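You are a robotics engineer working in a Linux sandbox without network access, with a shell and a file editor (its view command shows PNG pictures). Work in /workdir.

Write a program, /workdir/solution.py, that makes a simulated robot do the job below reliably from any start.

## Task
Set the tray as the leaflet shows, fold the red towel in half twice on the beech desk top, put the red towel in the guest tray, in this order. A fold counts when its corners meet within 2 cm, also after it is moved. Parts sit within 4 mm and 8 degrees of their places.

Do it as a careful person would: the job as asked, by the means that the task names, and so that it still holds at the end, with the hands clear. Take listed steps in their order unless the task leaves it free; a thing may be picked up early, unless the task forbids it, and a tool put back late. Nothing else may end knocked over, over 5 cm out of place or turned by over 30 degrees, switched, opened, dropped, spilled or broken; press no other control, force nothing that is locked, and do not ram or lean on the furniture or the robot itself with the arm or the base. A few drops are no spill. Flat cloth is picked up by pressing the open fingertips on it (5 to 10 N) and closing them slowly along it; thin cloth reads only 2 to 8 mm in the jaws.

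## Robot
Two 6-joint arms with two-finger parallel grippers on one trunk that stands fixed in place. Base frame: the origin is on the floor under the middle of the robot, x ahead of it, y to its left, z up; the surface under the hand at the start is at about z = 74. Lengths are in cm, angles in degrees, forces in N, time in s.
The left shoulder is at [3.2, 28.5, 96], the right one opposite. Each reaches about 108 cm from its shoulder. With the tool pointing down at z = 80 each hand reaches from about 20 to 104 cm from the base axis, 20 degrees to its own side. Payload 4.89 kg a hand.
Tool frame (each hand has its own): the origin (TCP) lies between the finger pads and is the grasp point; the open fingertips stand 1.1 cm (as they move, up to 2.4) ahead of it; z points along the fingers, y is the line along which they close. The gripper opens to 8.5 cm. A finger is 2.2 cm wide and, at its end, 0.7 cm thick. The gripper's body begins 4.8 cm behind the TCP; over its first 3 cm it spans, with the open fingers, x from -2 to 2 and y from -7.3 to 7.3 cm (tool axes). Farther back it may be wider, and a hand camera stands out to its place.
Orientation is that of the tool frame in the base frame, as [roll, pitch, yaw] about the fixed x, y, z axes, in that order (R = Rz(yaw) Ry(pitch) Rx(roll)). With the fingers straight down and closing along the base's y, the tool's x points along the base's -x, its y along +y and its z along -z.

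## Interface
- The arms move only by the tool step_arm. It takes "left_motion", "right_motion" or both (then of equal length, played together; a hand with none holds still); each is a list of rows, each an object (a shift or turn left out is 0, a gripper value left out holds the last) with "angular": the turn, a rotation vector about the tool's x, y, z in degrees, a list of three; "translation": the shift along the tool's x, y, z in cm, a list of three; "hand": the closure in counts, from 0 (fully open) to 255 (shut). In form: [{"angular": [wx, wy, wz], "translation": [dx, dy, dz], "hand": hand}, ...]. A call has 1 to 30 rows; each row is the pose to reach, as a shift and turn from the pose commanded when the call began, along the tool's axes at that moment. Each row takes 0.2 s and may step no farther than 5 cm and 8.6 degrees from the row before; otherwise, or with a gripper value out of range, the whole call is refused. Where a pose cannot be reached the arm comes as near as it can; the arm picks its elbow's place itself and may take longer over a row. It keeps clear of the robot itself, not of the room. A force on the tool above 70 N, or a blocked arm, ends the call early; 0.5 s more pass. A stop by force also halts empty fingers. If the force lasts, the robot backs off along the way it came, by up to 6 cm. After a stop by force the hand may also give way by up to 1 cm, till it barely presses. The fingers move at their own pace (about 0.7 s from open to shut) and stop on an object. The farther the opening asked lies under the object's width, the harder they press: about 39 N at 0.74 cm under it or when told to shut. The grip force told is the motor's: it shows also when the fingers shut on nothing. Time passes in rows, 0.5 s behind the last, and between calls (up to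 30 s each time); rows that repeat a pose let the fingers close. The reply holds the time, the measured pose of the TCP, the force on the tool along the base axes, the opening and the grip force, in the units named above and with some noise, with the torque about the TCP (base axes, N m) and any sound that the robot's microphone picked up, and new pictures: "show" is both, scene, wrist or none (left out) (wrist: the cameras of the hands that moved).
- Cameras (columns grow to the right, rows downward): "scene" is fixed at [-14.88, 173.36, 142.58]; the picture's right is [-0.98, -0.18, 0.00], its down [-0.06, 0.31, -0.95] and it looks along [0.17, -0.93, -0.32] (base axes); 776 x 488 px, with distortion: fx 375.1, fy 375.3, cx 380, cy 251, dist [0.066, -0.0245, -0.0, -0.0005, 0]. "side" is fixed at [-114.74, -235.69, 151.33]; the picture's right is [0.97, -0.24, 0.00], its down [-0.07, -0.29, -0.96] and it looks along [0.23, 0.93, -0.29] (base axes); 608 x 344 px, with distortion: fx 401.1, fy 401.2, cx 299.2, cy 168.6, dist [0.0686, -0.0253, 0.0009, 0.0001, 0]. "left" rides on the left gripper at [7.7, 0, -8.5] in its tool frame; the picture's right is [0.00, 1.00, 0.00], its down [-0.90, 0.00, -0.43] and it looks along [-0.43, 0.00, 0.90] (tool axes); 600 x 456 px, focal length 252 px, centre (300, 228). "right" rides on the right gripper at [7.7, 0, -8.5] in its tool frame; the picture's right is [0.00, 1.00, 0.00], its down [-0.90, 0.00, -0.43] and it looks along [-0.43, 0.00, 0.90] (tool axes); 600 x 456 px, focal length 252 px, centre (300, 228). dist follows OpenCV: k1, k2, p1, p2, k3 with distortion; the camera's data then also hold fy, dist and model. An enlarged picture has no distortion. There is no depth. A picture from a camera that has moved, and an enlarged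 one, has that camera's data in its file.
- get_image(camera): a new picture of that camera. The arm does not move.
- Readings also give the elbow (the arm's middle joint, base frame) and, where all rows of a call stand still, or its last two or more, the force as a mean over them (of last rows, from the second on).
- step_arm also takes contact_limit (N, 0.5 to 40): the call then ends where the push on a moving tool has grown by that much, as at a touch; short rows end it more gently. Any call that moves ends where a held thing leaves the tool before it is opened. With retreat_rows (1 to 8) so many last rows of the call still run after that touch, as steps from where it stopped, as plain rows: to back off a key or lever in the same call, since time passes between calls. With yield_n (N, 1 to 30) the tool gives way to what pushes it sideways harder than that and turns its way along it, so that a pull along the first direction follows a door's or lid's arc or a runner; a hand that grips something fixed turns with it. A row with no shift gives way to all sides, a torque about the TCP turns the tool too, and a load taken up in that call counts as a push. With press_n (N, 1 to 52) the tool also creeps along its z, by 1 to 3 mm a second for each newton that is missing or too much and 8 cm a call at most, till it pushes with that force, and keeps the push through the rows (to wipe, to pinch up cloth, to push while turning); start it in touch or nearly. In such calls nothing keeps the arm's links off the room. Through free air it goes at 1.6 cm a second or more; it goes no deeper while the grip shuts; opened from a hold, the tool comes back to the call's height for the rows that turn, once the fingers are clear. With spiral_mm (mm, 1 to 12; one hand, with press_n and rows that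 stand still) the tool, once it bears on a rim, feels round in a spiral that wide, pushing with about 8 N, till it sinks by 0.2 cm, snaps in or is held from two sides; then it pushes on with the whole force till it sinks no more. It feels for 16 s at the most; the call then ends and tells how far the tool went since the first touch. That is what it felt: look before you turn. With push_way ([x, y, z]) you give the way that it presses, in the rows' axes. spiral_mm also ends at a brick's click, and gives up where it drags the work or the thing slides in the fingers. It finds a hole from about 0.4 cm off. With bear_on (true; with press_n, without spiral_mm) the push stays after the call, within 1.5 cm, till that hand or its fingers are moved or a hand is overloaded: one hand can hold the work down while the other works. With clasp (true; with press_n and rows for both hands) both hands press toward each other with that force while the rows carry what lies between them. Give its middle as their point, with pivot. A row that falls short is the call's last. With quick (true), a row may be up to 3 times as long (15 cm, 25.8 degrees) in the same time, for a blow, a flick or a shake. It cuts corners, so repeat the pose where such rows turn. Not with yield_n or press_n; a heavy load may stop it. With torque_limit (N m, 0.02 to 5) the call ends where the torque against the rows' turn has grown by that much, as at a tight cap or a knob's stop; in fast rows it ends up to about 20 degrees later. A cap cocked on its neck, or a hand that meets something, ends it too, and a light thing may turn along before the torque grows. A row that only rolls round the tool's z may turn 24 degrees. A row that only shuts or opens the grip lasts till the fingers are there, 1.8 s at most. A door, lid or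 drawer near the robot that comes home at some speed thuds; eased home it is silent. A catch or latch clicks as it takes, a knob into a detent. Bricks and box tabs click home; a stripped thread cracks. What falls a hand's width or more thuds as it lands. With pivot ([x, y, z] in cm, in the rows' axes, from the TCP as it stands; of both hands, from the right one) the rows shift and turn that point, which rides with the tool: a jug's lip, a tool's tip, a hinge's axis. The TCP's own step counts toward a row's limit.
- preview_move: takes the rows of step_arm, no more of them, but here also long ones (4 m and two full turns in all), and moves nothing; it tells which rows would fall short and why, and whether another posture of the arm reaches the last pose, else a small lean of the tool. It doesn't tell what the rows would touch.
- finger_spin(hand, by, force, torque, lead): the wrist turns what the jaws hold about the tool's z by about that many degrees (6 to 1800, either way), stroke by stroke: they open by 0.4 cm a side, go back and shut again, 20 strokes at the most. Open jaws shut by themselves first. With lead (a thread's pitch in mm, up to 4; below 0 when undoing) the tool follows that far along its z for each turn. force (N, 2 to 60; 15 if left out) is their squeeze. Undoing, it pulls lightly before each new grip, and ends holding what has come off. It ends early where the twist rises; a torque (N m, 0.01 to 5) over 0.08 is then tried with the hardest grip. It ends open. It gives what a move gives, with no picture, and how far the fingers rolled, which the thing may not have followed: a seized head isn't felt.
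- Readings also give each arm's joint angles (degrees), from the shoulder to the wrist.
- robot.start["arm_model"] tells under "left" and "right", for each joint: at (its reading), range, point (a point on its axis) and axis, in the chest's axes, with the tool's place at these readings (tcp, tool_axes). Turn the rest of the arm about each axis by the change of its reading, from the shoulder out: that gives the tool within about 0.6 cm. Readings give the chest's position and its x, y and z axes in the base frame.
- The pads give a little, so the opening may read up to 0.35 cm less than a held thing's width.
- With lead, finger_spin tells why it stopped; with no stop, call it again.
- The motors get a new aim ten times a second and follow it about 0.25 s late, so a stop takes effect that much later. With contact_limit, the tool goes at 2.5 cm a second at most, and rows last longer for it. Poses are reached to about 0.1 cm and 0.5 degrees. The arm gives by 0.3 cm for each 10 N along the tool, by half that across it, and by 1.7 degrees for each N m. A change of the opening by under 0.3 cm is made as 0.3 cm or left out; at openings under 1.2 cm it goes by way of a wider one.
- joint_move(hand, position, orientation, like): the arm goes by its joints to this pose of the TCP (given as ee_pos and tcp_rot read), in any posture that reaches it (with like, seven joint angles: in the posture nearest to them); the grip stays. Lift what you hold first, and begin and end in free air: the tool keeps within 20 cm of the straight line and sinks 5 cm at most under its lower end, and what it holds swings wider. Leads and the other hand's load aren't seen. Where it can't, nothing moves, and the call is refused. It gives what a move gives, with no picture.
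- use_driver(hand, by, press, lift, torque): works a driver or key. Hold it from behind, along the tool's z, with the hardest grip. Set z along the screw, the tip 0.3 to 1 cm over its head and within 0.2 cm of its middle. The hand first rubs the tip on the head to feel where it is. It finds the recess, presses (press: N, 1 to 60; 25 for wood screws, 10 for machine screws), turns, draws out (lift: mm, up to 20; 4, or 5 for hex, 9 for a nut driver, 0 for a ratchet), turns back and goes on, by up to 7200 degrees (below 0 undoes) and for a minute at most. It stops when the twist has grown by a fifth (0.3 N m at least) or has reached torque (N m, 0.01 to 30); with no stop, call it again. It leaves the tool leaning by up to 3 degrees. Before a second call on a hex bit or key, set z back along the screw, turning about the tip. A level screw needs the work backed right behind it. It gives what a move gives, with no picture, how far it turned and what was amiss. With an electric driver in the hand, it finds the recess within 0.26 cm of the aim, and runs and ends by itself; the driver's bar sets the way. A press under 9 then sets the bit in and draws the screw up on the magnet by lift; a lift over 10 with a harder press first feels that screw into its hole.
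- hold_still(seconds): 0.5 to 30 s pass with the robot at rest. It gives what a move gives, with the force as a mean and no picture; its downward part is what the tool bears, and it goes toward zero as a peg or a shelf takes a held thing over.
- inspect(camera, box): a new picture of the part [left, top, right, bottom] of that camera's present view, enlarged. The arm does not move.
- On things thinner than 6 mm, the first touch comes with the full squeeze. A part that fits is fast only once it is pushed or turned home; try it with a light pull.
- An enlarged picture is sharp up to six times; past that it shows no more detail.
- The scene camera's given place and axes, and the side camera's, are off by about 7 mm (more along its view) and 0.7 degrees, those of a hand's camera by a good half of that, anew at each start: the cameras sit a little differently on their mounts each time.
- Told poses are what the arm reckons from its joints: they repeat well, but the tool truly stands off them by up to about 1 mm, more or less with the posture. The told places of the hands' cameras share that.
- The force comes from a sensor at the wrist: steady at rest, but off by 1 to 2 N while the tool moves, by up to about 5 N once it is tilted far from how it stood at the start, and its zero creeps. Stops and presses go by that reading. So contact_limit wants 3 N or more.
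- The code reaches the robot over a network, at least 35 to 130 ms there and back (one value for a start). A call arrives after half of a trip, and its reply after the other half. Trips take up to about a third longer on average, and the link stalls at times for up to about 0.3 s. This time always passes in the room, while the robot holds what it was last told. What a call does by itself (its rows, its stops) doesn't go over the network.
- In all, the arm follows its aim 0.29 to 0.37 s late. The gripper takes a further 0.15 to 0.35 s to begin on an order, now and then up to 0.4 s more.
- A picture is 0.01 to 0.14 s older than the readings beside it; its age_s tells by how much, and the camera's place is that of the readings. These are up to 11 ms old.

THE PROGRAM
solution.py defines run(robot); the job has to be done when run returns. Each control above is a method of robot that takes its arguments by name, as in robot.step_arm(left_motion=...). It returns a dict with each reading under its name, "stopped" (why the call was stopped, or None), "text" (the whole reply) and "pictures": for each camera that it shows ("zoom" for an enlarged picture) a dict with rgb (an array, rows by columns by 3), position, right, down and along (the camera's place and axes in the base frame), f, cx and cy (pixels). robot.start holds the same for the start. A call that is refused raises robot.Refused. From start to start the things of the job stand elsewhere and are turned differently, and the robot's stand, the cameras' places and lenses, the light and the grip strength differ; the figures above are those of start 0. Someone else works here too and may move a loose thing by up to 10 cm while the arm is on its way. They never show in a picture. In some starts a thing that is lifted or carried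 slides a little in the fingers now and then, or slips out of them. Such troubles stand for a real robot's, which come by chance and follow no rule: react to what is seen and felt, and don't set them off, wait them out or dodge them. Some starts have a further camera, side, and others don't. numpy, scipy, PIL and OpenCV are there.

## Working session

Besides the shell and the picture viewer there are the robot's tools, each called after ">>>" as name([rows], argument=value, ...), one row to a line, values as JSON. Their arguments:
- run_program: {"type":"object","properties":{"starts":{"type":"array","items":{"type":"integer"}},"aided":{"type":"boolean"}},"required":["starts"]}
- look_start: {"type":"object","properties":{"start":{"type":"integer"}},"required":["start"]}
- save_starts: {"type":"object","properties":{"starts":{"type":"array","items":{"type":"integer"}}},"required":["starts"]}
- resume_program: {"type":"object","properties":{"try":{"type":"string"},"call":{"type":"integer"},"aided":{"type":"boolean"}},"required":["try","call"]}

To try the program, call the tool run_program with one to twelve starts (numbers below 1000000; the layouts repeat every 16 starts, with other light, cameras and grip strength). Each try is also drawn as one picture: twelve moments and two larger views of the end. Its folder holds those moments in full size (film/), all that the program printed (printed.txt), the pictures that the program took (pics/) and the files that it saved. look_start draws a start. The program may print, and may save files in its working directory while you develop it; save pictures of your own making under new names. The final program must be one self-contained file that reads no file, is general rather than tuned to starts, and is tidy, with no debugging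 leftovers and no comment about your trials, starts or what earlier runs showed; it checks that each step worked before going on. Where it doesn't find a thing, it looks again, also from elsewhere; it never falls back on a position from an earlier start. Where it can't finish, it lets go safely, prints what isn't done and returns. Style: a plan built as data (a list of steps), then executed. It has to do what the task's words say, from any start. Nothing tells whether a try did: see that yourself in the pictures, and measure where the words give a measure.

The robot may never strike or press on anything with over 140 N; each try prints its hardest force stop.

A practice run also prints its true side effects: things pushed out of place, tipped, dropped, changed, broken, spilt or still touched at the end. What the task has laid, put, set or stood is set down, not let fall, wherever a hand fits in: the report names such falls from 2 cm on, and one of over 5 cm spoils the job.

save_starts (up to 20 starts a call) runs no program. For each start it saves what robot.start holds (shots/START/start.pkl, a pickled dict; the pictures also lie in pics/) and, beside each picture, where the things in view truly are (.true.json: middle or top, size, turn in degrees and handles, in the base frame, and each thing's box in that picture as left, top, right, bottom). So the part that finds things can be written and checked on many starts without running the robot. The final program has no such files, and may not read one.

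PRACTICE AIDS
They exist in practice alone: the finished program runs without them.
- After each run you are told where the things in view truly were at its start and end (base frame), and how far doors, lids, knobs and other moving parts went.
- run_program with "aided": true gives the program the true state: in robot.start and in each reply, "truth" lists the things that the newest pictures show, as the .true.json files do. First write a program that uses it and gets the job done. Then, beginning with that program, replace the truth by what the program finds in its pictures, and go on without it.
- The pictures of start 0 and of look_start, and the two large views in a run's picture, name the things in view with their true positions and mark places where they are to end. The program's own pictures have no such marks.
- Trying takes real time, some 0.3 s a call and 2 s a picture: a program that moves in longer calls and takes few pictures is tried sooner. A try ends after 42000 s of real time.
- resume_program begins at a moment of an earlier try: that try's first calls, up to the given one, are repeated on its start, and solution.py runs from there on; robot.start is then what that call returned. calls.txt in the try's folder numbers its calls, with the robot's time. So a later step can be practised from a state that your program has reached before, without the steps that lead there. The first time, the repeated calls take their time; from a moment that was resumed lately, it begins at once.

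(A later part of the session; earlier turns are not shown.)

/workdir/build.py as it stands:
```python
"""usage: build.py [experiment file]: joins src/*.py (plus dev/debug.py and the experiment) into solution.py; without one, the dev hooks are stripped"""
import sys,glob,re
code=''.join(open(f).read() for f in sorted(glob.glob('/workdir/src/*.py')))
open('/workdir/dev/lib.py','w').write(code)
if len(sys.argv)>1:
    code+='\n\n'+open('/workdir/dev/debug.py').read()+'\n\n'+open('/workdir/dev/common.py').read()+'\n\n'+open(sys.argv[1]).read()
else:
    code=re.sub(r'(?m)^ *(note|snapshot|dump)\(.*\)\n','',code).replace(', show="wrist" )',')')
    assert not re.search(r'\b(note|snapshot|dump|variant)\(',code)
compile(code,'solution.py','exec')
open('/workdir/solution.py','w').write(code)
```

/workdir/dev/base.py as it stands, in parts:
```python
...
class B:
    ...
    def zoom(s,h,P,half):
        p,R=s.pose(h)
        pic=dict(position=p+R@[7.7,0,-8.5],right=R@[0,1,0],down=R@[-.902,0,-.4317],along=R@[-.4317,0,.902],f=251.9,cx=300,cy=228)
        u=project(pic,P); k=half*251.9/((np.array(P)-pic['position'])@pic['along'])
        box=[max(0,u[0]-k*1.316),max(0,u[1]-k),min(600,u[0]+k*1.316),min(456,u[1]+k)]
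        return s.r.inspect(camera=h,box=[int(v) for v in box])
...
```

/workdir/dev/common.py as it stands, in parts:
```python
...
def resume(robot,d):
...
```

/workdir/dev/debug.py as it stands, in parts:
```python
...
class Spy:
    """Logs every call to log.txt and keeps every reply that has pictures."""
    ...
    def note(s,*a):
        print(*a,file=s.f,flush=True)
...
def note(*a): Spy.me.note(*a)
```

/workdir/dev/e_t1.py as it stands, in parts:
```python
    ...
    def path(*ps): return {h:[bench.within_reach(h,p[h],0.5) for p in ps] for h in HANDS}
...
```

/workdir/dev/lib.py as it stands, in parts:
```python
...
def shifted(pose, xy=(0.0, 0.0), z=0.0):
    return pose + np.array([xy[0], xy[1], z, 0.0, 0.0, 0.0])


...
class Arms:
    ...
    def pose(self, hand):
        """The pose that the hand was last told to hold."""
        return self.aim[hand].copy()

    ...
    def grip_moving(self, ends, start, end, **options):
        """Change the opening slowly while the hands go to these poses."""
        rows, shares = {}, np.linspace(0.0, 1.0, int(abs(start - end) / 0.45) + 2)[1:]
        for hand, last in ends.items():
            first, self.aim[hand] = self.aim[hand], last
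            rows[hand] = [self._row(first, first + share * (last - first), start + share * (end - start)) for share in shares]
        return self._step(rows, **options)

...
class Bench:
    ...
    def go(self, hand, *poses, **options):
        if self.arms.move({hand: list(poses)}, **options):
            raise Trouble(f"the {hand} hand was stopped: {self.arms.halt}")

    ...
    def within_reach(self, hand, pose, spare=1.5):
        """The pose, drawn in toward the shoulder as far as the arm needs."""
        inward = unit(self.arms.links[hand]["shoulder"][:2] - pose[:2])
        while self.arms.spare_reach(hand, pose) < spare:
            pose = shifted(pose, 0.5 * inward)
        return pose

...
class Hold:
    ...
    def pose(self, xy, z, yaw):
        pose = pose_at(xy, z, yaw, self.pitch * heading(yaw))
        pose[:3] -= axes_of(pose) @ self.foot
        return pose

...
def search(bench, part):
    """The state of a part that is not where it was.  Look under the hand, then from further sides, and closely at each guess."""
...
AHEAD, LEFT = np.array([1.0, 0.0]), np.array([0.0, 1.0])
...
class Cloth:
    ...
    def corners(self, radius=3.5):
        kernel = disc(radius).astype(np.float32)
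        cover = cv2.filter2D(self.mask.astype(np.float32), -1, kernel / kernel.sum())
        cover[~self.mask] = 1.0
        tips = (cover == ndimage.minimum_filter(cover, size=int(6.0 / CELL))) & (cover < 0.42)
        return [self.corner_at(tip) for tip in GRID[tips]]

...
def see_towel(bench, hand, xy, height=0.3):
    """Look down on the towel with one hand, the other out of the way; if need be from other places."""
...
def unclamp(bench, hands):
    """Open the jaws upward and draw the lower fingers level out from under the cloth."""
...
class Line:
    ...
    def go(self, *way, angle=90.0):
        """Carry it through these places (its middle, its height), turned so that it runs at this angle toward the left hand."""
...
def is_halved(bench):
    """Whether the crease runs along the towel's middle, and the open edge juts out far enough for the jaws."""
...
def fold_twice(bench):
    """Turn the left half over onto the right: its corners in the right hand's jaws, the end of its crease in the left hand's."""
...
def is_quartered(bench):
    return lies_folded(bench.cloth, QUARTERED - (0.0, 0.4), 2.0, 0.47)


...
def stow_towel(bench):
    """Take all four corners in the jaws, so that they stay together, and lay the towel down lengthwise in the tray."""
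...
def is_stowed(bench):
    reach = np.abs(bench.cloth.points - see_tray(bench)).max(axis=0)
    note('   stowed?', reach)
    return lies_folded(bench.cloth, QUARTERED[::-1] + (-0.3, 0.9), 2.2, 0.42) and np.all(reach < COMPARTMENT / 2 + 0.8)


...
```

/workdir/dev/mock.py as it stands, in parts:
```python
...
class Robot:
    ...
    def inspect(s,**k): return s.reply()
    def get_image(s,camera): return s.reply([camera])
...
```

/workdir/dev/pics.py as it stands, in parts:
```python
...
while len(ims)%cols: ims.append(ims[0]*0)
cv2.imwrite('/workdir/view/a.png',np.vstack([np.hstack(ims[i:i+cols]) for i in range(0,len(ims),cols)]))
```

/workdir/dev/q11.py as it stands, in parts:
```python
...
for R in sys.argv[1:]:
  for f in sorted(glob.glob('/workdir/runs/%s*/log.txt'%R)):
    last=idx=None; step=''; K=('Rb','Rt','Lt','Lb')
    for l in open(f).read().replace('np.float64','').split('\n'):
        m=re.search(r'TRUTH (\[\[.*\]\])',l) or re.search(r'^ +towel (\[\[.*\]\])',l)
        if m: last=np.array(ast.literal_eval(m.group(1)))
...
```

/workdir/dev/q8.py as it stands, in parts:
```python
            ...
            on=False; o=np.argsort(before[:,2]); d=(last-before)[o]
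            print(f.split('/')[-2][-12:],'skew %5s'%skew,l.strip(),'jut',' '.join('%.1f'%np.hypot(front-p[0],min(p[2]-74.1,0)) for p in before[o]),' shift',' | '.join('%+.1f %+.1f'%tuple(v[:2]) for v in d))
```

```bash
cd /workdir && n=$(grep -n "STEP fold it in half$" runs/065_start196/log.txt | head -1 | cut -d: -f1); tail -n +$n runs/065_start196/log.txt | sed 's/np.float64//g' | cut -c1-190 | grep -v "^#.*inspect" | head -70
```

```text
STEP fold it in half
#250 1778s step_arm t=664.8 | l12 [64.43, 23.28, 77.15] [179.8, 0.0, 177.5] F[-0.4, -0.3, 0.5] o4.04 g0 | r12 [62.95, -9.74, 77.07] [-179.7, 0.0, 177.7] F[-1.1, -0.3, 0.5] o4.04 g0 show=wris
   touch left [64.4 23.2] changed 0.01
   touch right [63.  -9.7] changed 0.01
#251 1781s step_arm t=666.5 | l4 [64.46, 23.3, 76.34] [179.7, 0.1, 177.5] F[-1.2, -0.6, 5.3] o4.04 g0 | r4 [62.99, -9.74, 76.4] [-179.7, 0.1, 177.7] F[-3.0, -0.5, 7.9] o4.04 g0 press_n=7.0
#252 1787s step_arm t=668.6 | l7 [59.4, 22.63, 76.35] [-179.9, 0.0, 179.9] F[2.0, -1.1, 6.1] o4.08 g1 | r7 [59.45, -10.51, 76.43] [-180.0, 0.2, 179.9] F[0.5, -0.2, 4.7] o4.08 g1 press_n=6.0
#253 1791s step_arm t=670.4 | l5 [59.29, 22.63, 85.07] [-179.8, -0.1, 179.9] F[-0.2, -0.7, -0.4] o4.04 g0 | r5 [59.38, -10.65, 85.16] [179.9, 0.0, 179.9] F[-1.0, -0.2, 0.0] o4.04 g0 
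#254 1793s step_arm t=673.2 | l10 [68.18, 6.04, 112.02] [-179.8, 0.1, 179.9] F[-0.3, -0.2, 0.2] o8.52 g0 | r10 [62.04, -42.11, 101.92] [179.9, -0.1, 180.0] F[-1.0, 0.3, 0.3] o8.52 g0 show=wr
      towel [[55.1, -13.7, 73.2], [82.2, -13.3, 75.2], [82.2, 25.7, 74.1], [54.9, 25.9, 73.2]] 0.99 75.3
   TRUTH [[55.1,-13.7,73.2],[82.2,-13.3,75.2],[82.2,25.7,74.1],[54.9,25.9,73.2]] sides 27.2 27.3 / 39.6 39.0 diag 47.8 47.8 all 47.83
   corners [array([54.39, 25.75]), array([ 54.57, -13.5 ])] stripe 0.64
#256 1796s step_arm t=677.6 | l17 [51.53, 22.96, 75.26] [107.0, -0.2, 108.1] F[-0.7, -2.2, 2.1] o5.52 g0 | r17 [51.57, -10.64, 75.1] [-107.3, -0.1, -108.0] F[-2.4, 1.6, 0.3] o5.52 g0 show=wr
#257 1798s step_arm t=678.9 | l3 [55.28, 24.14, 75.15] [107.1, -0.2, 108.1] F[-0.9, -2.2, 1.6] o5.52 g0 | r3 [55.31, -11.91, 75.17] [-107.3, -0.1, -108.0] F[-1.8, 1.6, 0.7] o5.52 g0 show=wri
#258 1802s step_arm t=681.1 | l7 [54.58, 23.91, 77.29] [107.0, 0.2, 108.1] F[-0.8, -2.2, 1.4] o5.52 g0 | r7 [54.6, -11.61, 77.34] [-107.3, 0.0, -108.0] F[-1.8, 1.5, 0.0] o5.52 g0 show=wrist
      towel [[54.7, -13.6, 74.3], [82.2, -13.3, 75.2], [82.2, 25.7, 74.1], [54.6, 25.8, 74.4]] 0.99 75.3
#259 1808s step_arm t=683.7 | l9 [53.66, 23.59, 75.52] [107.0, 0.2, 108.1] F[-0.1, -2.0, 1.8] o1.56 g0 | r9 [53.65, -11.29, 75.5] [-107.1, 0.2, -108.1] F[-1.8, 1.5, 0.5] o1.56 g0 
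#260 1811s step_arm t=685.1 | l3 [54.35, 23.84, 75.53] [107.0, 0.2, 108.1] F[-0.4, -2.1, 1.6] o1.56 g0 | r3 [54.42, -11.58, 75.5] [-107.1, 0.2, -108.1] F[-2.0, 1.4, 0.0] o1.56 g0 show=wrist
      towel [[54.9, -13.7, 74.4], [82.2, -13.3, 75.2], [82.2, 25.7, 74.1], [54.8, 25.9, 74.5]] 0.99 75.3
#261 1814s step_arm t=686.7 | l1 [54.36, 23.84, 75.23] [107.1, -0.2, 108.1] F[-0.7, -2.0, 1.7] o1.27 g0 | r1 [54.36, -11.5, 75.19] [-107.1, 0.2, -108.1] F[-1.9, 1.5, 0.3] o1.27 g0 
#262 1820s step_arm t=688.6 | l2 [54.36, 23.84, 75.23] [107.1, -0.2, 108.1] F[-0.6, -2.3, 1.7] o0.20 g20 | r2 [54.41, -11.57, 75.19] [-106.7, 0.0, -108.1] F[-2.1, 1.6, 0.6] o0.20 g20 show=wr
      towel [[55.0, -13.7, 74.8], [82.2, -13.3, 75.2], [82.2, 25.7, 74.1], [54.8, 25.9, 74.9]] 0.99 75.3
   clamped [0.2, 0.2]
#263 1829s step_arm t=691.0 | l8 [60.94, 23.75, 90.82] [138.8, -13.7, 101.9] F[0.1, -2.0, 1.1] o0.20 g20 | r8 [60.9, -11.43, 90.77] [-138.7, -13.8, -101.7] F[-1.6, 0.8, 0.4] o0.20 g20 show=w
      towel [[61.2, -13.6, 90.3], [80.3, -13.0, 75.2], [80.4, 25.3, 74.1], [61.3, 25.8, 90.4]] 0.72 90.5
#264 1843s step_arm t=694.1 | l12 [52.0, 28.12, 104.74] [169.4, -17.6, 93.1] F[0.4, -1.4, 0.7] o0.20 g20 | r12 [51.98, -7.09, 104.95] [-169.5, -17.6, -92.9] F[-1.0, 0.0, 0.5] o0.20 g20 show=
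      towel [[52.1, -9.2, 104.4], [54.7, -9.0, 77.0], [54.7, 29.7, 76.6], [52.1, 30.2, 104.2]] 0.13 104.4
#265 1862s step_arm t=698.3 | l17 [79.4, 28.15, 77.78] [180.0, -18.1, 90.1] F[0.0, -1.3, 0.9] o0.20 g20 | r17 [79.52, -7.08, 77.83] [-179.9, -17.9, -90.1] F[-1.5, 0.3, 1.1] o0.20 g19 show=wr
      towel [[79.5, -9.2, 77.2], [55.4, -9.1, 73.1], [55.3, 30.0, 73.3], [79.4, 30.2, 77.2]] 0.92 77.3
#266 1872s step_arm t=700.8 | l7 [68.04, 28.17, 85.33] [169.3, -17.7, 93.2] F[0.8, -1.6, 0.4] o0.20 g20 | r7 [67.98, -7.08, 85.43] [-169.7, -17.9, -93.1] F[-1.5, 0.3, 0.4] o0.20 g20 show=wri
      towel [[68.1, -9.2, 84.8], [55.4, -9.1, 73.1], [55.2, 29.9, 73.3], [68.1, 30.2, 84.8]] 0.62 84.8
   tails [26.5 26.5] [array([ 0.01, -0.13]), array([ 0.33, -0.12])]
#267 1890s step_arm t=704.5 | l14 [55.27, 28.03, 76.8] [133.6, -12.7, 102.7] F[0.6, -2.5, 1.5] o0.20 g20 | r14 [55.42, -7.18, 76.83] [-133.4, -12.8, -102.9] F[-1.8, 1.0, 1.3] o0.20 g20 show=
      towel [[55.8, -9.3, 76.4], [55.0, -9.1, 73.1], [54.6, 29.8, 73.5], [55.7, 30.1, 76.3]] 0.51 76.4
#268 1898s step_arm t=706.5 | l6 [56.6, 28.09, 77.88] [133.6, -12.7, 102.8] F[0.3, -2.2, 1.2] o3.55 g0 | r6 [56.8, -7.23, 77.92] [-133.4, -12.9, -102.9] F[-2.2, 0.6, 1.0] o3.55 g0 
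#269 1903s step_arm t=709.5 | l11 [51.19, 25.57, 88.89] [133.6, -12.7, 102.7] F[0.3, -1.9, 1.5] o3.55 g0 | r11 [51.33, -4.72, 88.93] [-133.4, -12.9, -102.9] F[-1.9, 0.5, 0.1] o3.55 g0 show=w
      towel [[54.9, -9.3, 74.3], [55.0, -9.0, 72.7], [54.7, 29.7, 73.1], [54.9, 29.9, 73.8]] 0.51 75.3
#270 1906s step_arm t=713.0 | l14 [63.05, 10.39, 111.99] [179.8, 0.0, -180.0] F[-0.4, -0.6, -0.1] o8.52 g0 | r14 [61.93, -42.05, 101.88] [179.9, 0.0, 179.8] F[-0.8, -0.6, 0.3] o8.52 g0 show=
   TRUTH [[54.9,-9.3,74.3],[55.0,-9.0,72.7],[54.7,29.7,73.1],[54.9,29.9,73.8]] sides 1.6 0.8 / 39.2 38.7 diag 39.0 38.9 all 39.20
   folded? share 0.491 [61.6 10.5] [13.3 39.5] 0.3 [13.3 13.2 39.6 39.3] even 0.64
   half left top 13.66 jut 2.66
   half right top 13.59 jut 2.59
STEP fold it in half again
   corners [array([54.59, 30.  ]), array([54.66, -9.25])]
#272 1910s step_arm t=718.3 | r21 [51.88, 28.47, 75.21] [-107.0, 0.1, -89.9] F[-2.2, 0.9, 0.2] o5.52 g0 show=wrist
#273 1912s step_arm t=719.6 | r3 [55.65, 28.4, 75.15] [-107.0, 0.1, -90.0] F[-1.4, 1.4, 0.2] o5.52 g0 show=wrist
#274 1917s step_arm t=721.8 | r7 [54.89, 28.38, 77.35] [-106.9, 0.1, -89.9] F[-1.6, 1.5, -0.1] o5.52 g0 show=wrist
      towel [[54.9, -9.3, 74.3], [55.0, -9.0, 72.7], [54.5, 29.7, 74.8], [54.8, 30.0, 74.8]] 0.51 75.3
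#275 1920s step_arm t=722.8 | r1 [54.91, 28.39, 77.24] [-106.9, 0.1, -89.9] F[-1.2, 1.3, 0.0] o5.52 g0 
#276 1924s step_arm t=724.2 | r3 [55.61, 28.34, 77.24] [-106.9, 0.1, -90.0] F[-1.9, 1.5, 0.3] o5.52 g0 show=wrist
      towel [[54.9, -9.3, 74.3], [55.0, -9.0, 72.7], [54.7, 29.7, 74.8], [54.9, 30.0, 74.8]] 0.51 75.3
#277 1931s step_arm t=727.0 | r10 [54.59, 28.44, 75.2] [-107.2, 0.0, -90.0] F[-1.2, 1.0, 0.4] o1.27 g0 
#278 1936s step_arm t=728.5 | r2 [54.6, 28.44, 75.23] [-107.2, 0.0, -90.0] F[-1.4, 1.2, 0.9] o0.29 g20 show=wrist
      towel [[54.9, -9.3, 74.3], [55.0, -9.0, 72.7], [54.8, 29.8, 75.1], [55.0, 30.0, 75.1]] 0.51 75.6
   clamped [0.29]
#279 1947s step_arm t=731.5 | l11 [66.81, 29.12, 77.13] [-177.0, 0.0, 179.8] F[-0.6, -0.8, 0.4] o4.00 g0 show=wrist
      towel [[54.9, -9.3, 74.3], [55.0, -9.0, 72.7], [54.7, 29.7, 75.1], [55.0, 30.0, 75.1]] 0.51 75.7
   touch left [66.8 29. ] changed 0.01
#280 1954s step_arm t=733.1 | l4 [66.78, 29.0, 76.33] [-177.1, 0.1, 179.9] F[-1.2, -1.3, 5.5] o4.04 g1 press_n=7.0
#281 1963s step_arm t=735.3 | l7 [66.81, 27.78, 76.52] [-176.7, 0.1, 180.0] F[-2.1, 2.1, 7.1] o1.20 g2 press_n=7.0
#282 1995s step_arm t=741.2 | l2 [66.8, 27.62, 76.54] [-176.6, 0.0, 179.9] F[-2.3, -0.7, 5.7] o0.36 g3 press_n=7.0
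   scooped 0.36
#283 2009s step_arm t=744.8 | l14 [67.28, 11.34, 87.81] [179.8, -3.8, -180.0] F[-0.9, -0.3, -0.3] o0.20 g21 | r14 [54.74, 10.46, 88.42] [179.6, 65.0, 179.3] F[-1.2, 1.5, 0.2] o0.29 g20 
#284 2024s step_arm t=748.4 | l14 [67.39, -4.89, 77.74] [179.8, -8.1, -179.5] F[-8.7, -5.0, -0.5] o0.24 g20 | r14 [55.43, -7.35, 76.97] [124.6, -0.2, 90.0] F[7.0, 5.1, 2.5] o0.32 g20 
#285 2033s step_arm t=750.2 | l5 [67.7, -6.17, 78.15] [179.5, -7.9, -179.7] F[-0.1, -0.3, -0.5] o2.95 g0 
#286 2040s step_arm t=752.1 | l6 [67.72, -7.71, 84.23] [179.6, -7.9, -179.7] F[-0.5, -0.9, -0.7] o2.95 g0 
#287 2047s step_arm t=754.1 | r6 [56.3, -7.45, 78.17] [125.0, 0.2, 89.8] F[-2.2, 0.5, 0.2] o3.52 g0 
#288 2053s step_arm t=757.1 | r11 [50.35, -7.44, 89.2] [124.9, 0.1, 89.9] F[-1.4, 0.0, 0.1] o3.52 g0 show=wrist
      towel [[55.3, -8.8, 73.7], [55.1, -8.4, 72.9], [53.5, -9.7, 73.8], [53.4, -8.5, 73.9]] 0.27 76.6
#289 2057s step_arm t=761.1 | l16 [62.07, 42.09, 102.09] [-179.9, -0.2, -179.8] F[-0.2, -1.2, 0.0] o8.47 g0 | r16 [61.64, -1.24, 111.98] [179.6, 0.0, 180.0] F[-1.0, -0.4, 0.4] o8.52 g0 show=
   TRUTH [[55.3,-8.8,73.7],[55.1,-8.4,72.9],[53.5,-9.7,73.8],[53.4,-8.5,73.9]] sides 0.9 1.2 / 1.9 2.2 diag 2.0 2.0 all 2.25
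```

```bash
cd /workdir; cat > dev/q12.py <<'E'
"""q12.py RUN..: how far the top corner pair moves when fold 2 is let go"""
import re,ast,glob,sys,numpy as np
D=[]
for R in sys.argv[1:]:
  for f in sorted(glob.glob('/workdir/runs/%s*/log.txt'%R)):
    L=open(f).read().replace('np.float64','').split('\n'); step=''; seq=[]
    for i,l in enumerate(L):
        if l.startswith('STEP'): step=l[5:].strip(); seq=[]
        m=re.search(r'TRUTH (\[\[.*\]\])',l) or re.search(r'^ +towel (\[\[.*\]\])',l)
        if m and step.endswith('again'): seq.append(np.array(ast.literal_eval(m.group(1))))
        if 'folded?' in l and step.endswith('again') and seq:
            held=[s for s in seq if np.ptp(s[:,1])<5 and s[:,2].max()>75.7]
            if held:
                a,b=held[0],seq[-1]; o=np.argsort(a[:,2]); d=(b-a)[o]; D.append(d)
                print(f.split('/')[-2][-12:],' | '.join('%+.1f %+.1f'%tuple(v[:2]) for v in d))
            step=''
D=np.array(D); print(np.median(D,0).round(2),D.std(0).round(2))
E
python dev/q12.py 061 063 064 065
```

```text
061_start148 +0.0 +0.0 | +0.1 +0.0 | -0.5 -1.1 | -0.5 -0.3
061_start149 +0.0 -0.1 | -0.2 +0.0 | -0.9 -0.2 | -0.4 -0.2
061_start150 +0.0 +0.0 | +0.0 -0.1 | -0.7 -0.7 | -0.8 -0.3
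061_start151 -0.1 +0.1 | -0.3 +0.1 | -1.8 -0.6 | -1.4 -1.2
061_start152 -0.1 +0.0 | +0.0 -0.1 | -0.2 -0.8 | -0.7 -0.3
061_start153 +0.0 +0.0 | +0.0 +0.0 | -0.8 -0.8 | -1.0 -0.4
061_start154 +0.0 +0.0 | -0.1 -0.1 | -0.3 -0.6 | -0.1 -0.1
061_start155 +0.1 -0.1 | +0.0 +0.0 | -0.8 -1.0 | -0.7 -0.5
061_start156 -0.1 +0.0 | -0.1 -0.1 | -0.7 -0.9 | -0.8 -0.2
061_start157 +0.0 -0.1 | +0.0 +0.0 | -0.8 -0.6 | -0.6 -0.3
061_start158 -0.1 +0.0 | -0.4 -0.2 | -0.6 -0.8 | -0.8 -0.9
061_start158 +0.0 -0.2 | +0.1 -0.1 | -0.7 -0.6 | -0.8 +0.0
061_start159 +0.1 +0.0 | +0.1 -0.1 | -0.9 -0.6 | -0.9 -1.0
063_start172 +0.0 +0.0 | -0.1 -0.1 | -0.8 -0.5 | -0.5 -0.3
063_start173 -0.1 +0.0 | -0.1 -0.1 | -0.5 -0.7 | -0.8 -0.2
063_start174 +0.0 +0.0 | -0.1 +0.0 | -0.5 -0.6 | -0.6 -0.1
063_start175 -0.1 +0.0 | +0.0 +0.0 | -1.0 +0.0 | -0.5 -0.3
063_start176 +0.0 -0.1 | +0.0 -0.1 | -1.0 -1.2 | -1.1 -0.5
063_start177 -0.1 +0.0 | +0.0 -0.1 | -0.9 -0.6 | -0.8 -1.4
063_start178 +0.0 -0.1 | +0.0 -0.1 | -0.8 -0.8 | -0.8 -0.3
063_start179 -0.3 -0.1 | -0.7 +0.2 | -0.9 -0.8 | -1.0 -0.7
063_start180 +0.0 -0.1 | +0.0 +0.0 | -0.2 -0.9 | -0.7 -0.2
063_start181 +0.2 +0.1 | -0.3 -0.5 | -1.0 -0.5 | -1.0 -0.4
063_start182 -0.4 +0.3 | -0.5 +0.0 | -0.9 -0.6 | -1.3 -0.3
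063_start183 +0.0 +0.0 | +0.0 -0.2 | -0.9 -0.2 | -0.9 -0.5
064_start184 -0.3 +0.0 | -0.3 +0.1 | -0.9 -0.2 | -0.8 -0.9
064_start185 +0.0 -0.1 | +0.0 -0.1 | -1.1 -0.2 | -0.8 -0.8
064_start186 +0.0 +0.0 | -0.1 -0.1 | -0.9 -0.5 | -0.9 -0.5
064_start187 +0.0 -0.1 | +0.0 +0.0 | -0.8 -0.6 | -1.0 -0.3
064_start188 -0.1 +0.0 | -0.1 +0.0 | -0.3 -0.8 | -0.6 -0.2
064_start189 -0.1 -0.1 | +0.0 -0.1 | -0.2 -0.8 | -0.4 -0.8
064_start190 +0.0 +0.0 | -0.3 +0.0 | -1.2 -0.4 | -1.1 -0.4
064_start191 +0.0 +0.0 | +0.1 -0.1 | -0.5 -0.9 | -0.6 -0.4
064_start191 +0.0 +0.0 | +0.1 -0.1 | -0.7 -0.9 | -1.0 -0.2
064_start191 -0.1 +0.0 | -0.2 -0.2 | -0.4 -1.0 | -0.9 -0.3
064_start195 -0.4 +0.0 | -0.4 +0.0 | -0.9 -0.4 | -1.0 -0.5
064_start195 -0.6 -0.1 | -0.6 +0.0 | -1.5 +0.2 | -1.0 -0.6
064_start195 +0.0 +0.0 | +0.0 +0.0 | -0.1 +0.0 | -0.4 -0.3
064_start197 +0.0 -0.1 | -0.8 -0.1 | -0.7 -0.7 | -0.8 -0.2
064_start198 +0.3 +0.0 | +0.1 +0.0 | -0.9 -0.9 | -1.0 -0.6
064_start204 +0.0 -0.1 | +0.0 -0.1 | -1.0 -0.5 | -0.9 -0.2
[[ 0.   0.   0. ]
 [ 0.  -0.1 -0.3]
 [-0.8 -0.6 -2. ]
 [-0.8 -0.3 -2. ]] [[0.15 0.08 0.26]
 [0.22 0.11 0.28]
 [0.34 0.3  0.62]
 [0.25 0.3  0.61]]
```

```bash
cd /workdir && cat > dev/zooms.py <<'E'
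"""zooms.py RUN [which from the end]: the enlarged picture after the last second fold of each start"""
import cv2,glob,numpy as np,os,sys
k=int(sys.argv[2]) if len(sys.argv)>2 else 2
ims=[]
for d in sorted(glob.glob('/workdir/runs/%s*'%sys.argv[1])):
    f=sorted(glob.glob(d+'/pics/*zoom.png'))[-k]
    i=cv2.resize(cv2.imread(f),(400,304)); cv2.putText(i,d.split('/')[-1],(3,14),0,0.5,(0,255,255),1); ims.append(i)
while len(ims)%4: ims.append(ims[0]*0)
cv2.imwrite('/workdir/view/a.png',np.vstack([np.hstack(ims[i:i+4]) for i in range(0,len(ims),4)]))
E
python dev/zooms.py 065
```

```text
(no output)
```

View /workdir/view/a.png

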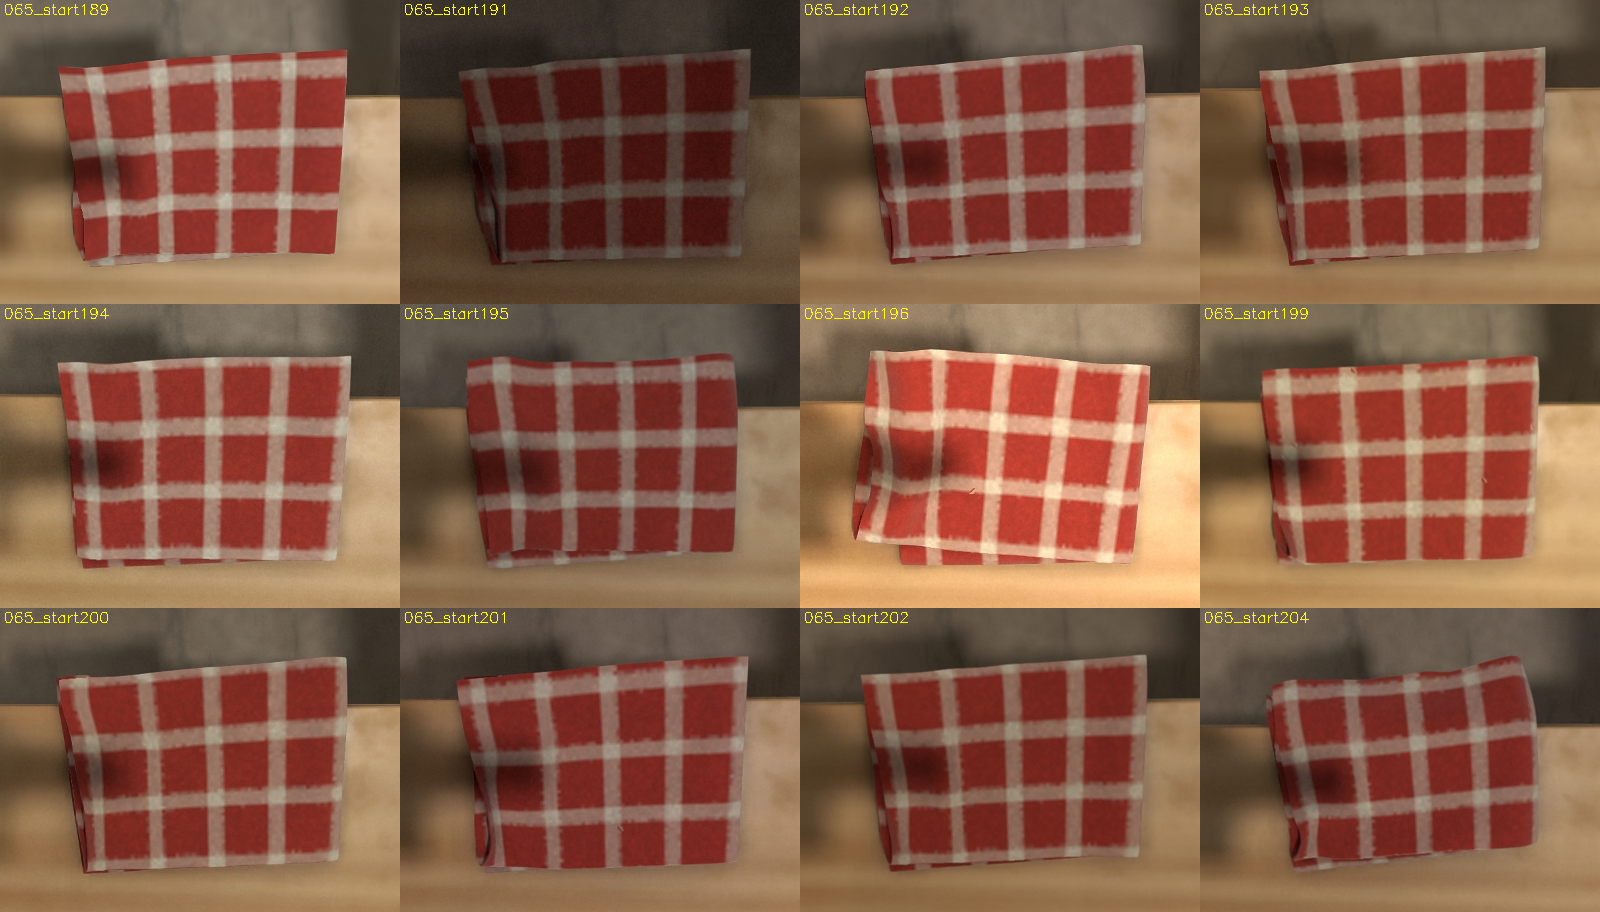

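```bash
cd /workdir && cat dev/common.py dev/e_all.py; sed -n 60,120p dev/debug.py; ls -t dev/e_*.py | head -5; grep -n -E "^ *28[0-6]\b" runs/065_start196/calls.txt | cut -c1-150; grep -n -E "scooped" -A4 runs/061_start151/log.txt runs/065_start195/log.txt | cut -c1-120
```

```text
def dump(bench):
    pickle.dump(dict(desk=bench.desk,places={s.name:p for s,p in bench.places.items()},cams={h:(c.mount,c.tint) for h,c in bench.cameras.items()},wood=bench.wood,front=bench.front),open('state.pkl','wb'))
def resume(robot,d):
    bench=Bench.__new__(Bench); st=pickle.load(open(d+'/state.pkl','rb'))
    if 'arm_model' not in robot.start:
        s0=pickle.load(open('/workdir/shots/0/start.pkl','rb')); robot.start=dict(s0,**robot.start)
    bench.__init__(robot); bench.desk=st['desk']; bench.wood=st['wood']
    bench.front=st.get('front',57.3)
    for h,(m,t) in st['cams'].items(): bench.cameras[h].mount=m; bench.cameras[h].tint=t
    bench.places={s:st['places'][s.name] for s in PARTS+RINGS}; bench.seated=list(PARTS); dump(bench)
    return bench
def corners(): return np.array(Spy.me.truth['red towel']['own_corners'])
def snapshot(bench,hand,cloth):
    if cloth.share<0.02: return
    v=cloth.view; px=v.project(np.column_stack([cloth.points,np.full(len(cloth.points),bench.desk)])); lo,hi=px.min(0)-20,px.max(0)+20
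    c=(lo+hi)/2; h=max((hi-lo)[0]/2,(hi-lo)[1]/2*600/456); h=np.array([h,h*456/600]); c=np.clip(c,h,v.size-h)
    try: bench.robot.inspect(camera=hand,box=[int(x) for x in (*(c-h),*(c+h))])
    except Exception as e: note('zoom',e)
    if 'red towel' in Spy.me.truth:
        C=corners(); d=np.linalg.norm(C[:,None]-C[None],axis=-1); note('   TRUTH',str(C.tolist()).replace(' ',''),'sides %.1f %.1f / %.1f %.1f diag %.1f %.1f all %.2f'%(d[0,1],d[2,3],d[0,3],d[1,2],d[0,2],d[1,3],d.max()))
SETBACKS=6
_run=run
_spread=spread_towel
class Enough(Exception): pass
def spread_once(bench):
    bench.nspread=getattr(bench,'nspread',0)+1
    if bench.nspread>5: raise Enough()
    _spread(bench)
PLAN=[Step(s.name,spread_once,s.holds) if s.action is _spread else s for s in PLAN]
def scene_zoom(bench,xyz,half=22.0):
    try:
        p=Spy.me.start['pictures']['scene']; A=np.array([p['right'],p['down'],p['along']]); l=A@(np.array(xyz)-p['position'])
        c=np.array([p['cx'],p['cy']])+p['f']*l[:2]/l[2]; h=np.array([1.4,1.0])*half*p['f']/l[2]
        bench.robot.inspect(camera='scene',box=[int(x) for x in (*(c-h),*(c+h))])
    except Exception as e: note('zoom',repr(e))
_carry=carry
def carry(bench,paths,**k):
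    _carry(bench,paths,**k)
    if False:
        p=bench.arms.pose('right'); scene_zoom(bench,(p[0],p[1],(p[2]+bench.desk)/2),max(16.0,(p[2]-bench.desk)/2+8))
_turn=turn_over
def turn_over(bench):
    bench.nturn=getattr(bench,'nturn',0)+1
    if bench.nturn>10: raise Enough()
    _turn(bench)
def run(robot):
    try: _run(Spy(robot))
    except Enough: print('stopped instead of spreading again')
def variant(n,k=0):
    v=(int(abs(Spy.me.start['left_ee_pos'][0]*100+Spy.me.start['right_ee_pos'][1]*100))//(7**k))%n
    note('   variant',k,v); return v
dev/e_all.py
dev/e_prev2.py
dev/e_prev4.py
dev/e_tmp.py
dev/e_s.py
280:280 733.1 s step_arm
281:281 735.3 s step_arm
282:282 741.2 s step_arm
283:283 744.8 s step_arm
284:284 748.4 s step_arm
285:285 750.2 s step_arm
286:286 752.1 s step_arm
runs/061_start151/log.txt:339:   scooped 0.45
runs/061_start151/log.txt-340-#204 1159s step_arm t=520.9 | l14 [67.64, 10.94, 87.97] [179.5, -4.0, -179.8] F[-2.1, 0.4,
runs/061_start151/log.txt-341-      towel [[55.7, 10.2, 89.6], [55.6, 10.2, 89.1], [55.0, -9.3, 74.4], [55.1, -9.4, 72.7
runs/061_start151/log.txt-342-#205 1175s step_arm t=524.4 | l14 [67.6, -5.39, 77.82] [-180.0, -8.4, -179.6] F[-8.4, -2.3
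runs/061_start151/log.txt-343-      towel [[55.6, -9.2, 76.1], [55.4, -8.6, 76.2], [55.0, -9.3, 74.5], [55.1, -9.4, 72.7
--
runs/065_start195/log.txt:294:   scooped 0.33
runs/065_start195/log.txt-295-#178 1223s step_arm t=458.1 | l7 [67.51, 29.71, 76.33] [-176.9, 0.1, 180.0] F[-0.4, -2.5, 
runs/065_start195/log.txt-296-#179 1229s step_arm t=459.4 | l3 [67.47, 29.73, 80.16] [-177.1, 0.2, -180.0] F[0.1, -0.1, 
runs/065_start195/log.txt-297-#180 1238s step_arm t=461.6 | l6 [67.51, 29.82, 77.25] [-175.6, -0.1, -180.0] F[0.6, 0.2, 
runs/065_start195/log.txt-298-      towel [[54.9, 30.6, 75.1], [56.2, 30.7, 74.8], [55.3, -8.0, 73.9], [55.3, -8.3, 73.1
--
runs/065_start195/log.txt:304:   scooped 0.41
runs/065_start195/log.txt-305-#185 1302s step_arm t=476.2 | l14 [67.55, 11.89, 88.03] [-179.7, -4.3, -179.8] F[0.2, 0.5,
runs/065_start195/log.txt-306-#186 1318s step_arm t=479.8 | l14 [67.36, -4.64, 78.05] [-180.0, -8.2, -179.8] F[-5.6, -2.
runs/065_start195/log.txt-307-#187 1327s step_arm t=481.5 | l5 [67.52, -5.97, 78.39] [-180.0, -8.2, 179.9] F[-0.2, -0.3,
runs/065_start195/log.txt-308-#188 1336s step_arm t=483.4 | l6 [67.55, -7.46, 84.43] [-180.0, -8.2, 179.9] F[0.0, -0.1, 
```

```bash
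cd /workdir && cat > dev/e_exit.py <<'E'
def say(bench,hand='left'):
    bench.robot.inspect(camera=hand,box=[150,130,450,358])
    bench.robot.get_image(camera='right')
    note('   TRUTH',str(corners().tolist()).replace(' ',''))
def leave(bench):
    arms=bench.arms
    arms.grip_moving({"left": shifted(arms.pose("left"), -1.5 * LEFT, 0.3)}, 0.9, 3.0); say(bench)
    bench.go("left", bench.within_reach("left", shifted(arms.pose("left"), -1.5 * LEFT, 2.5)), step=1.5); say(bench)
    bench.go("left", bench.within_reach("left", shifted(arms.pose("left"), z=3.5)), step=1.5); say(bench)
def run(robot):
    robot=Spy(robot); bench=resume(robot,'/workdir/runs/065_start196'); arms=bench.arms
    say(bench)
    leave(bench)
    unclamp(bench, ["right"]); say(bench)
    see_towel(bench, "right", np.array([61.6,-1.2]), 0.8); is_quartered(bench)
E
python build.py dev/e_exit.py
```

```text
(no output)
```

>>> resume_program(try="065_start196", call=284, aided=true)

```text
start 196: the program ran to its end; ended at 764 s after 17 calls; force stops 0; side effects: none; picture: runs/066_start196/film.png
truly, at the start (base frame, cm): clay cup middle [89.7, -16.5, 77.6], turned 9.0 degrees; tea strainer middle [76.1, -21.8, 76.4], turned -131.0 degrees; clay lid middle [64.5, -9.8, 75.5], turned 168.0 degrees; sugar pot middle [78.2, -13.1, 76.8], turned -149.0 degrees; red towel middle [78.2, 17.1, 75.7], its own corners [[71.7, 15.3, 74.1], [76.5, 7.4, 74.1], [88.9, 26.3, 74.1], [73.6, 33.4, 74.1]], 36% lying open; beech desk top top [87.8, -6.0, 74.0], turned -90.0 degrees; guest tray top [74.0, -40.5, 74.5], turned -90.0 degrees; guest tray middle [79.6, -40.5, 75.0], turned -90.0 degrees
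truly, at the end (base frame, cm): clay cup middle [92.1, -45.0, 78.1], turned 11.0 degrees; tea strainer middle [92.1, -45.1, 80.1], turned -151.0 degrees; clay lid middle [92.2, -45.1, 83.4], turned 168.0 degrees; sugar pot middle [92.0, -35.6, 77.3], turned -147.0 degrees; red towel middle [60.9, -0.7, 74.5], its own corners [[55.4, -8.8, 73.7], [55.1, -8.4, 72.9], [53.6, -9.7, 73.8], [53.4, -8.4, 73.9]], 27% lying open; beech desk top top [87.8, -6.0, 74.0], turned -90.0 degrees; guest tray top [74.0, -40.5, 74.5], turned -90.0 degrees
```

```bash
cd /workdir && grep -E "TRUTH|folded" runs/066_start196/log.txt | cut -c1-130; cat > dev/seq.py <<'E'
"""seq.py RUN_start pattern cols: montage of all pictures that match"""
import cv2,glob,numpy as np,os,sys
fs=sorted(glob.glob('/workdir/runs/%s/pics/*%s*.png'%(sys.argv[1],sys.argv[2]))); c=int(sys.argv[3]); ims=[]
for f in fs:
    i=cv2.resize(cv2.imread(f),(440,334)); cv2.putText(i,os.path.basename(f),(3,14),0,0.5,(0,255,255),1); ims.append(i)
while len(ims)%c: ims.append(ims[0]*0)
cv2.imwrite('/workdir/view/a.png',np.vstack([np.hstack(ims[i:i+c]) for i in range(0,len(ims),c)]))
E
python dev/seq.py 066_start196 zoom 3
```

```text
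   TRUTH [[55.3,-8.7,74.6],[55.1,-8.4,73.0],[55.7,-9.1,76.9],[55.7,-8.7,76.6]]
   TRUTH [[55.2,-8.8,74.3],[55.0,-8.4,73.1],[55.3,-9.2,76.7],[55.5,-8.8,76.5]]
   TRUTH [[55.2,-8.8,74.3],[55.0,-8.4,73.1],[55.3,-9.2,76.7],[55.5,-8.8,76.5]]
   TRUTH [[55.2,-8.8,74.3],[55.0,-8.4,73.1],[55.3,-9.2,76.7],[55.5,-8.8,76.5]]
   TRUTH [[55.4,-8.8,73.7],[55.1,-8.4,72.9],[53.6,-9.7,73.8],[53.4,-8.4,73.9]]
   TRUTH [[55.4,-8.8,73.7],[55.1,-8.4,72.9],[53.6,-9.7,73.8],[53.4,-8.4,73.9]] sides 0.9 1.3 / 2.0 2.2 diag 2.0 2.0 all 2.18
   folded? share 0.258 [61.2 -0.7] [14.  19.9] -4.5 [13.3 13.8 20.7 19.4] even 0.61
```

View /workdir/view/a.png

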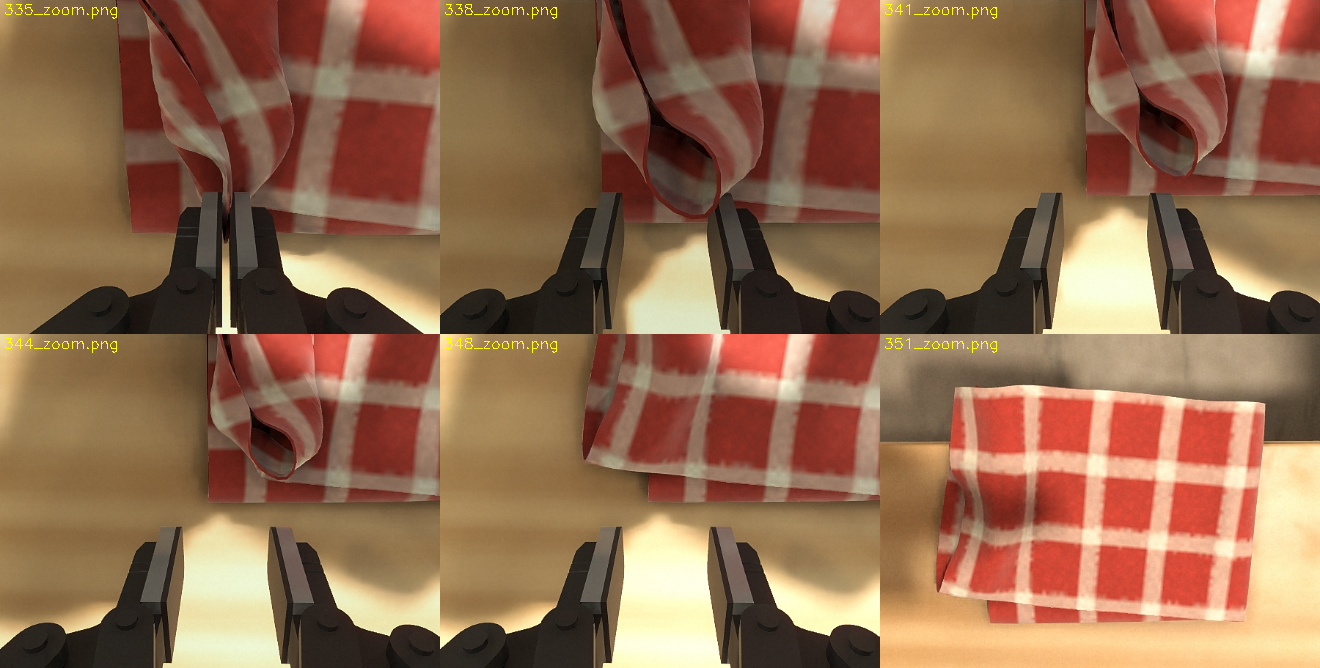

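```bash
cd /workdir && cat > dev/prep.py <<'E'
"""prep.py 'python code' : builds a harness that resumes just before the look after fold 1 of the tries below; the code may redefine things"""
import re,sys,subprocess
T={}
for d in ('065_start196','065_start195','065_start194','065_start189','065_start204','065_start192'):
    L=open('/workdir/runs/%s/log.txt'%d).read().split('\n')
    i=[k for k,l in enumerate(L) if l.startswith('STEP fold it in half again')][0]
    calls=[l for l in L[:i] if l.startswith('#') and 'step_arm' in l]
    n,t=re.match(r'#(\d+) \S+ step_arm t=(\S+)',calls[-2]).groups()
    stripe=float([re.search(r'stripe (\S+)',l).group(1) for l in L[:i] if ' stripe ' in l][-1])
    T[d]=(int(n),float(t),stripe)
print({k:v[0] for k,v in T.items()})
open('/workdir/dev/e_tmp.py','w').write('T=%r\n'%T+sys.argv[1]+'''
def run(robot):
    d=min(T,key=lambda d:abs(T[d][1]-robot.start['t'])); robot=Spy(robot); bench=resume(robot,'/workdir/runs/'+d); bench.stripe=T[d][2]
    see_towel(bench,"left",np.array([bench.front+5.7,10.5]),0.4); is_halved(bench)
    note('STEP fold it in half again'); fold_twice(bench); is_quartered(bench)
    if globals().get('STOW'):
        note('STEP lay it in the tray'); stow_towel(bench); is_stowed(bench)
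''')
subprocess.run(['python','/workdir/build.py','/workdir/dev/e_tmp.py'])
E
cat > dev/last.sh <<'E'
#!/bin/bash
for d in $(ls -d /workdir/runs/0* | tail -${1:-1}); do echo "== $d"; grep -E "scooped|clamped|TRUTH|folded|\| l14.*\| r14|SETBACK" $d/log.txt | tail -n +3 | sed -E 's/^#.*\| l14 \[[^]]*\] \[[^]]*\] (F[^|]*)\|.*/   arc \1/; s/TRUTH (\S+) .* all/\1 all/' | cut -c1-130; done
E
chmod +x dev/last.sh
python dev/prep.py '
def scoop(bench, edge):
    arms = bench.arms
    touch(bench, {"left": (edge - 1.3 * LEFT, 0.0, -6.0 * LEFT)}, 4.0)
    arms.grip_moving({"left": shifted(arms.pose("left"), -1.35 * LEFT)}, 4.0, 1.3, press_n=PINCH_FORCE)
    arms.grip(["left"], 1.3, 0.0, press_n=PINCH_FORCE)
    note("   scooped", arms.opening("left"))
'
```

```text
{'065_start196': 269, '065_start195': 162, '065_start194': 138, '065_start189': 284, '065_start204': 162, '065_start192': 133}
```

>>> resume_program(try="065_start196", call=269, aided=true)

```text
start 196: the program ran to its end; ended at 758 s after 21 calls; force stops 0; side effects: none; picture: runs/067_start196/film.png
truly, at the start (base frame, cm): clay cup middle [89.7, -16.5, 77.6], turned 9.0 degrees; tea strainer middle [76.1, -21.8, 76.4], turned -131.0 degrees; clay lid middle [64.5, -9.8, 75.5], turned 168.0 degrees; sugar pot middle [78.2, -13.1, 76.8], turned -149.0 degrees; red towel middle [78.2, 17.1, 75.7], its own corners [[71.7, 15.3, 74.1], [76.5, 7.4, 74.1], [88.9, 26.3, 74.1], [73.6, 33.4, 74.1]], 36% lying open; beech desk top top [87.8, -6.0, 74.0], turned -90.0 degrees; guest tray top [74.0, -40.5, 74.5], turned -90.0 degrees; guest tray middle [79.6, -40.5, 75.0], turned -90.0 degrees
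truly, at the end (base frame, cm): clay cup middle [92.1, -45.0, 78.1], turned 11.0 degrees; tea strainer middle [92.1, -45.1, 80.1], turned -151.0 degrees; clay lid middle [92.2, -45.1, 83.4], turned 168.0 degrees; sugar pot middle [92.0, -35.6, 77.3], turned -147.0 degrees; red towel middle [60.8, 0.2, 74.5], its own corners [[54.8, -8.9, 73.7], [54.8, -8.6, 72.6], [55.1, -9.4, 75.5], [55.4, -9.5, 74.7]], 26% lying open; beech desk top top [87.8, -6.0, 74.0], turned -90.0 degrees; guest tray top [74.0, -40.5, 74.5], turned -90.0 degrees
```

>>> resume_program(try="065_start195", call=162, aided=true)

```text
start 195: the program ran to its end; ended at 474 s after 22 calls; force stops 0; side effects: none; picture: runs/068_start195/film.png
truly, at the start (base frame, cm): clay cup middle [82.2, -17.9, 77.6], turned -1.0 degrees; tea strainer middle [72.3, -5.4, 76.4], turned -6.0 degrees; clay lid middle [65.8, -24.4, 75.5], turned 88.0 degrees; sugar pot middle [87.5, -24.8, 76.8], turned 178.0 degrees; red towel middle [78.1, 27.8, 75.8], its own corners [[70.7, 29.1, 74.1], [73.6, 19.3, 74.1], [90.2, 36.5, 74.1], [80.0, 42.7, 74.2]], 33% lying open; beech desk top top [87.8, -6.0, 74.0], turned -90.0 degrees; guest tray top [74.0, -40.5, 74.5], turned -90.0 degrees; guest tray middle [79.6, -40.5, 75.0], turned -90.0 degrees
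truly, at the end (base frame, cm): clay cup middle [92.2, -44.9, 78.1], turned 3.0 degrees; tea strainer middle [92.1, -44.8, 80.1], turned -6.0 degrees; clay lid middle [92.1, -44.9, 83.4], turned 88.0 degrees; sugar pot middle [92.1, -35.4, 77.3], turned -177.0 degrees; red towel middle [60.5, 0.4, 74.3], its own corners [[53.8, -8.7, 74.3], [54.8, -8.9, 74.1], [55.1, -8.9, 74.0], [55.3, -9.2, 73.0]], 27% lying open; beech desk top top [87.8, -6.0, 74.0], turned -90.0 degrees; guest tray top [74.0, -40.5, 74.5], turned -90.0 degrees
```

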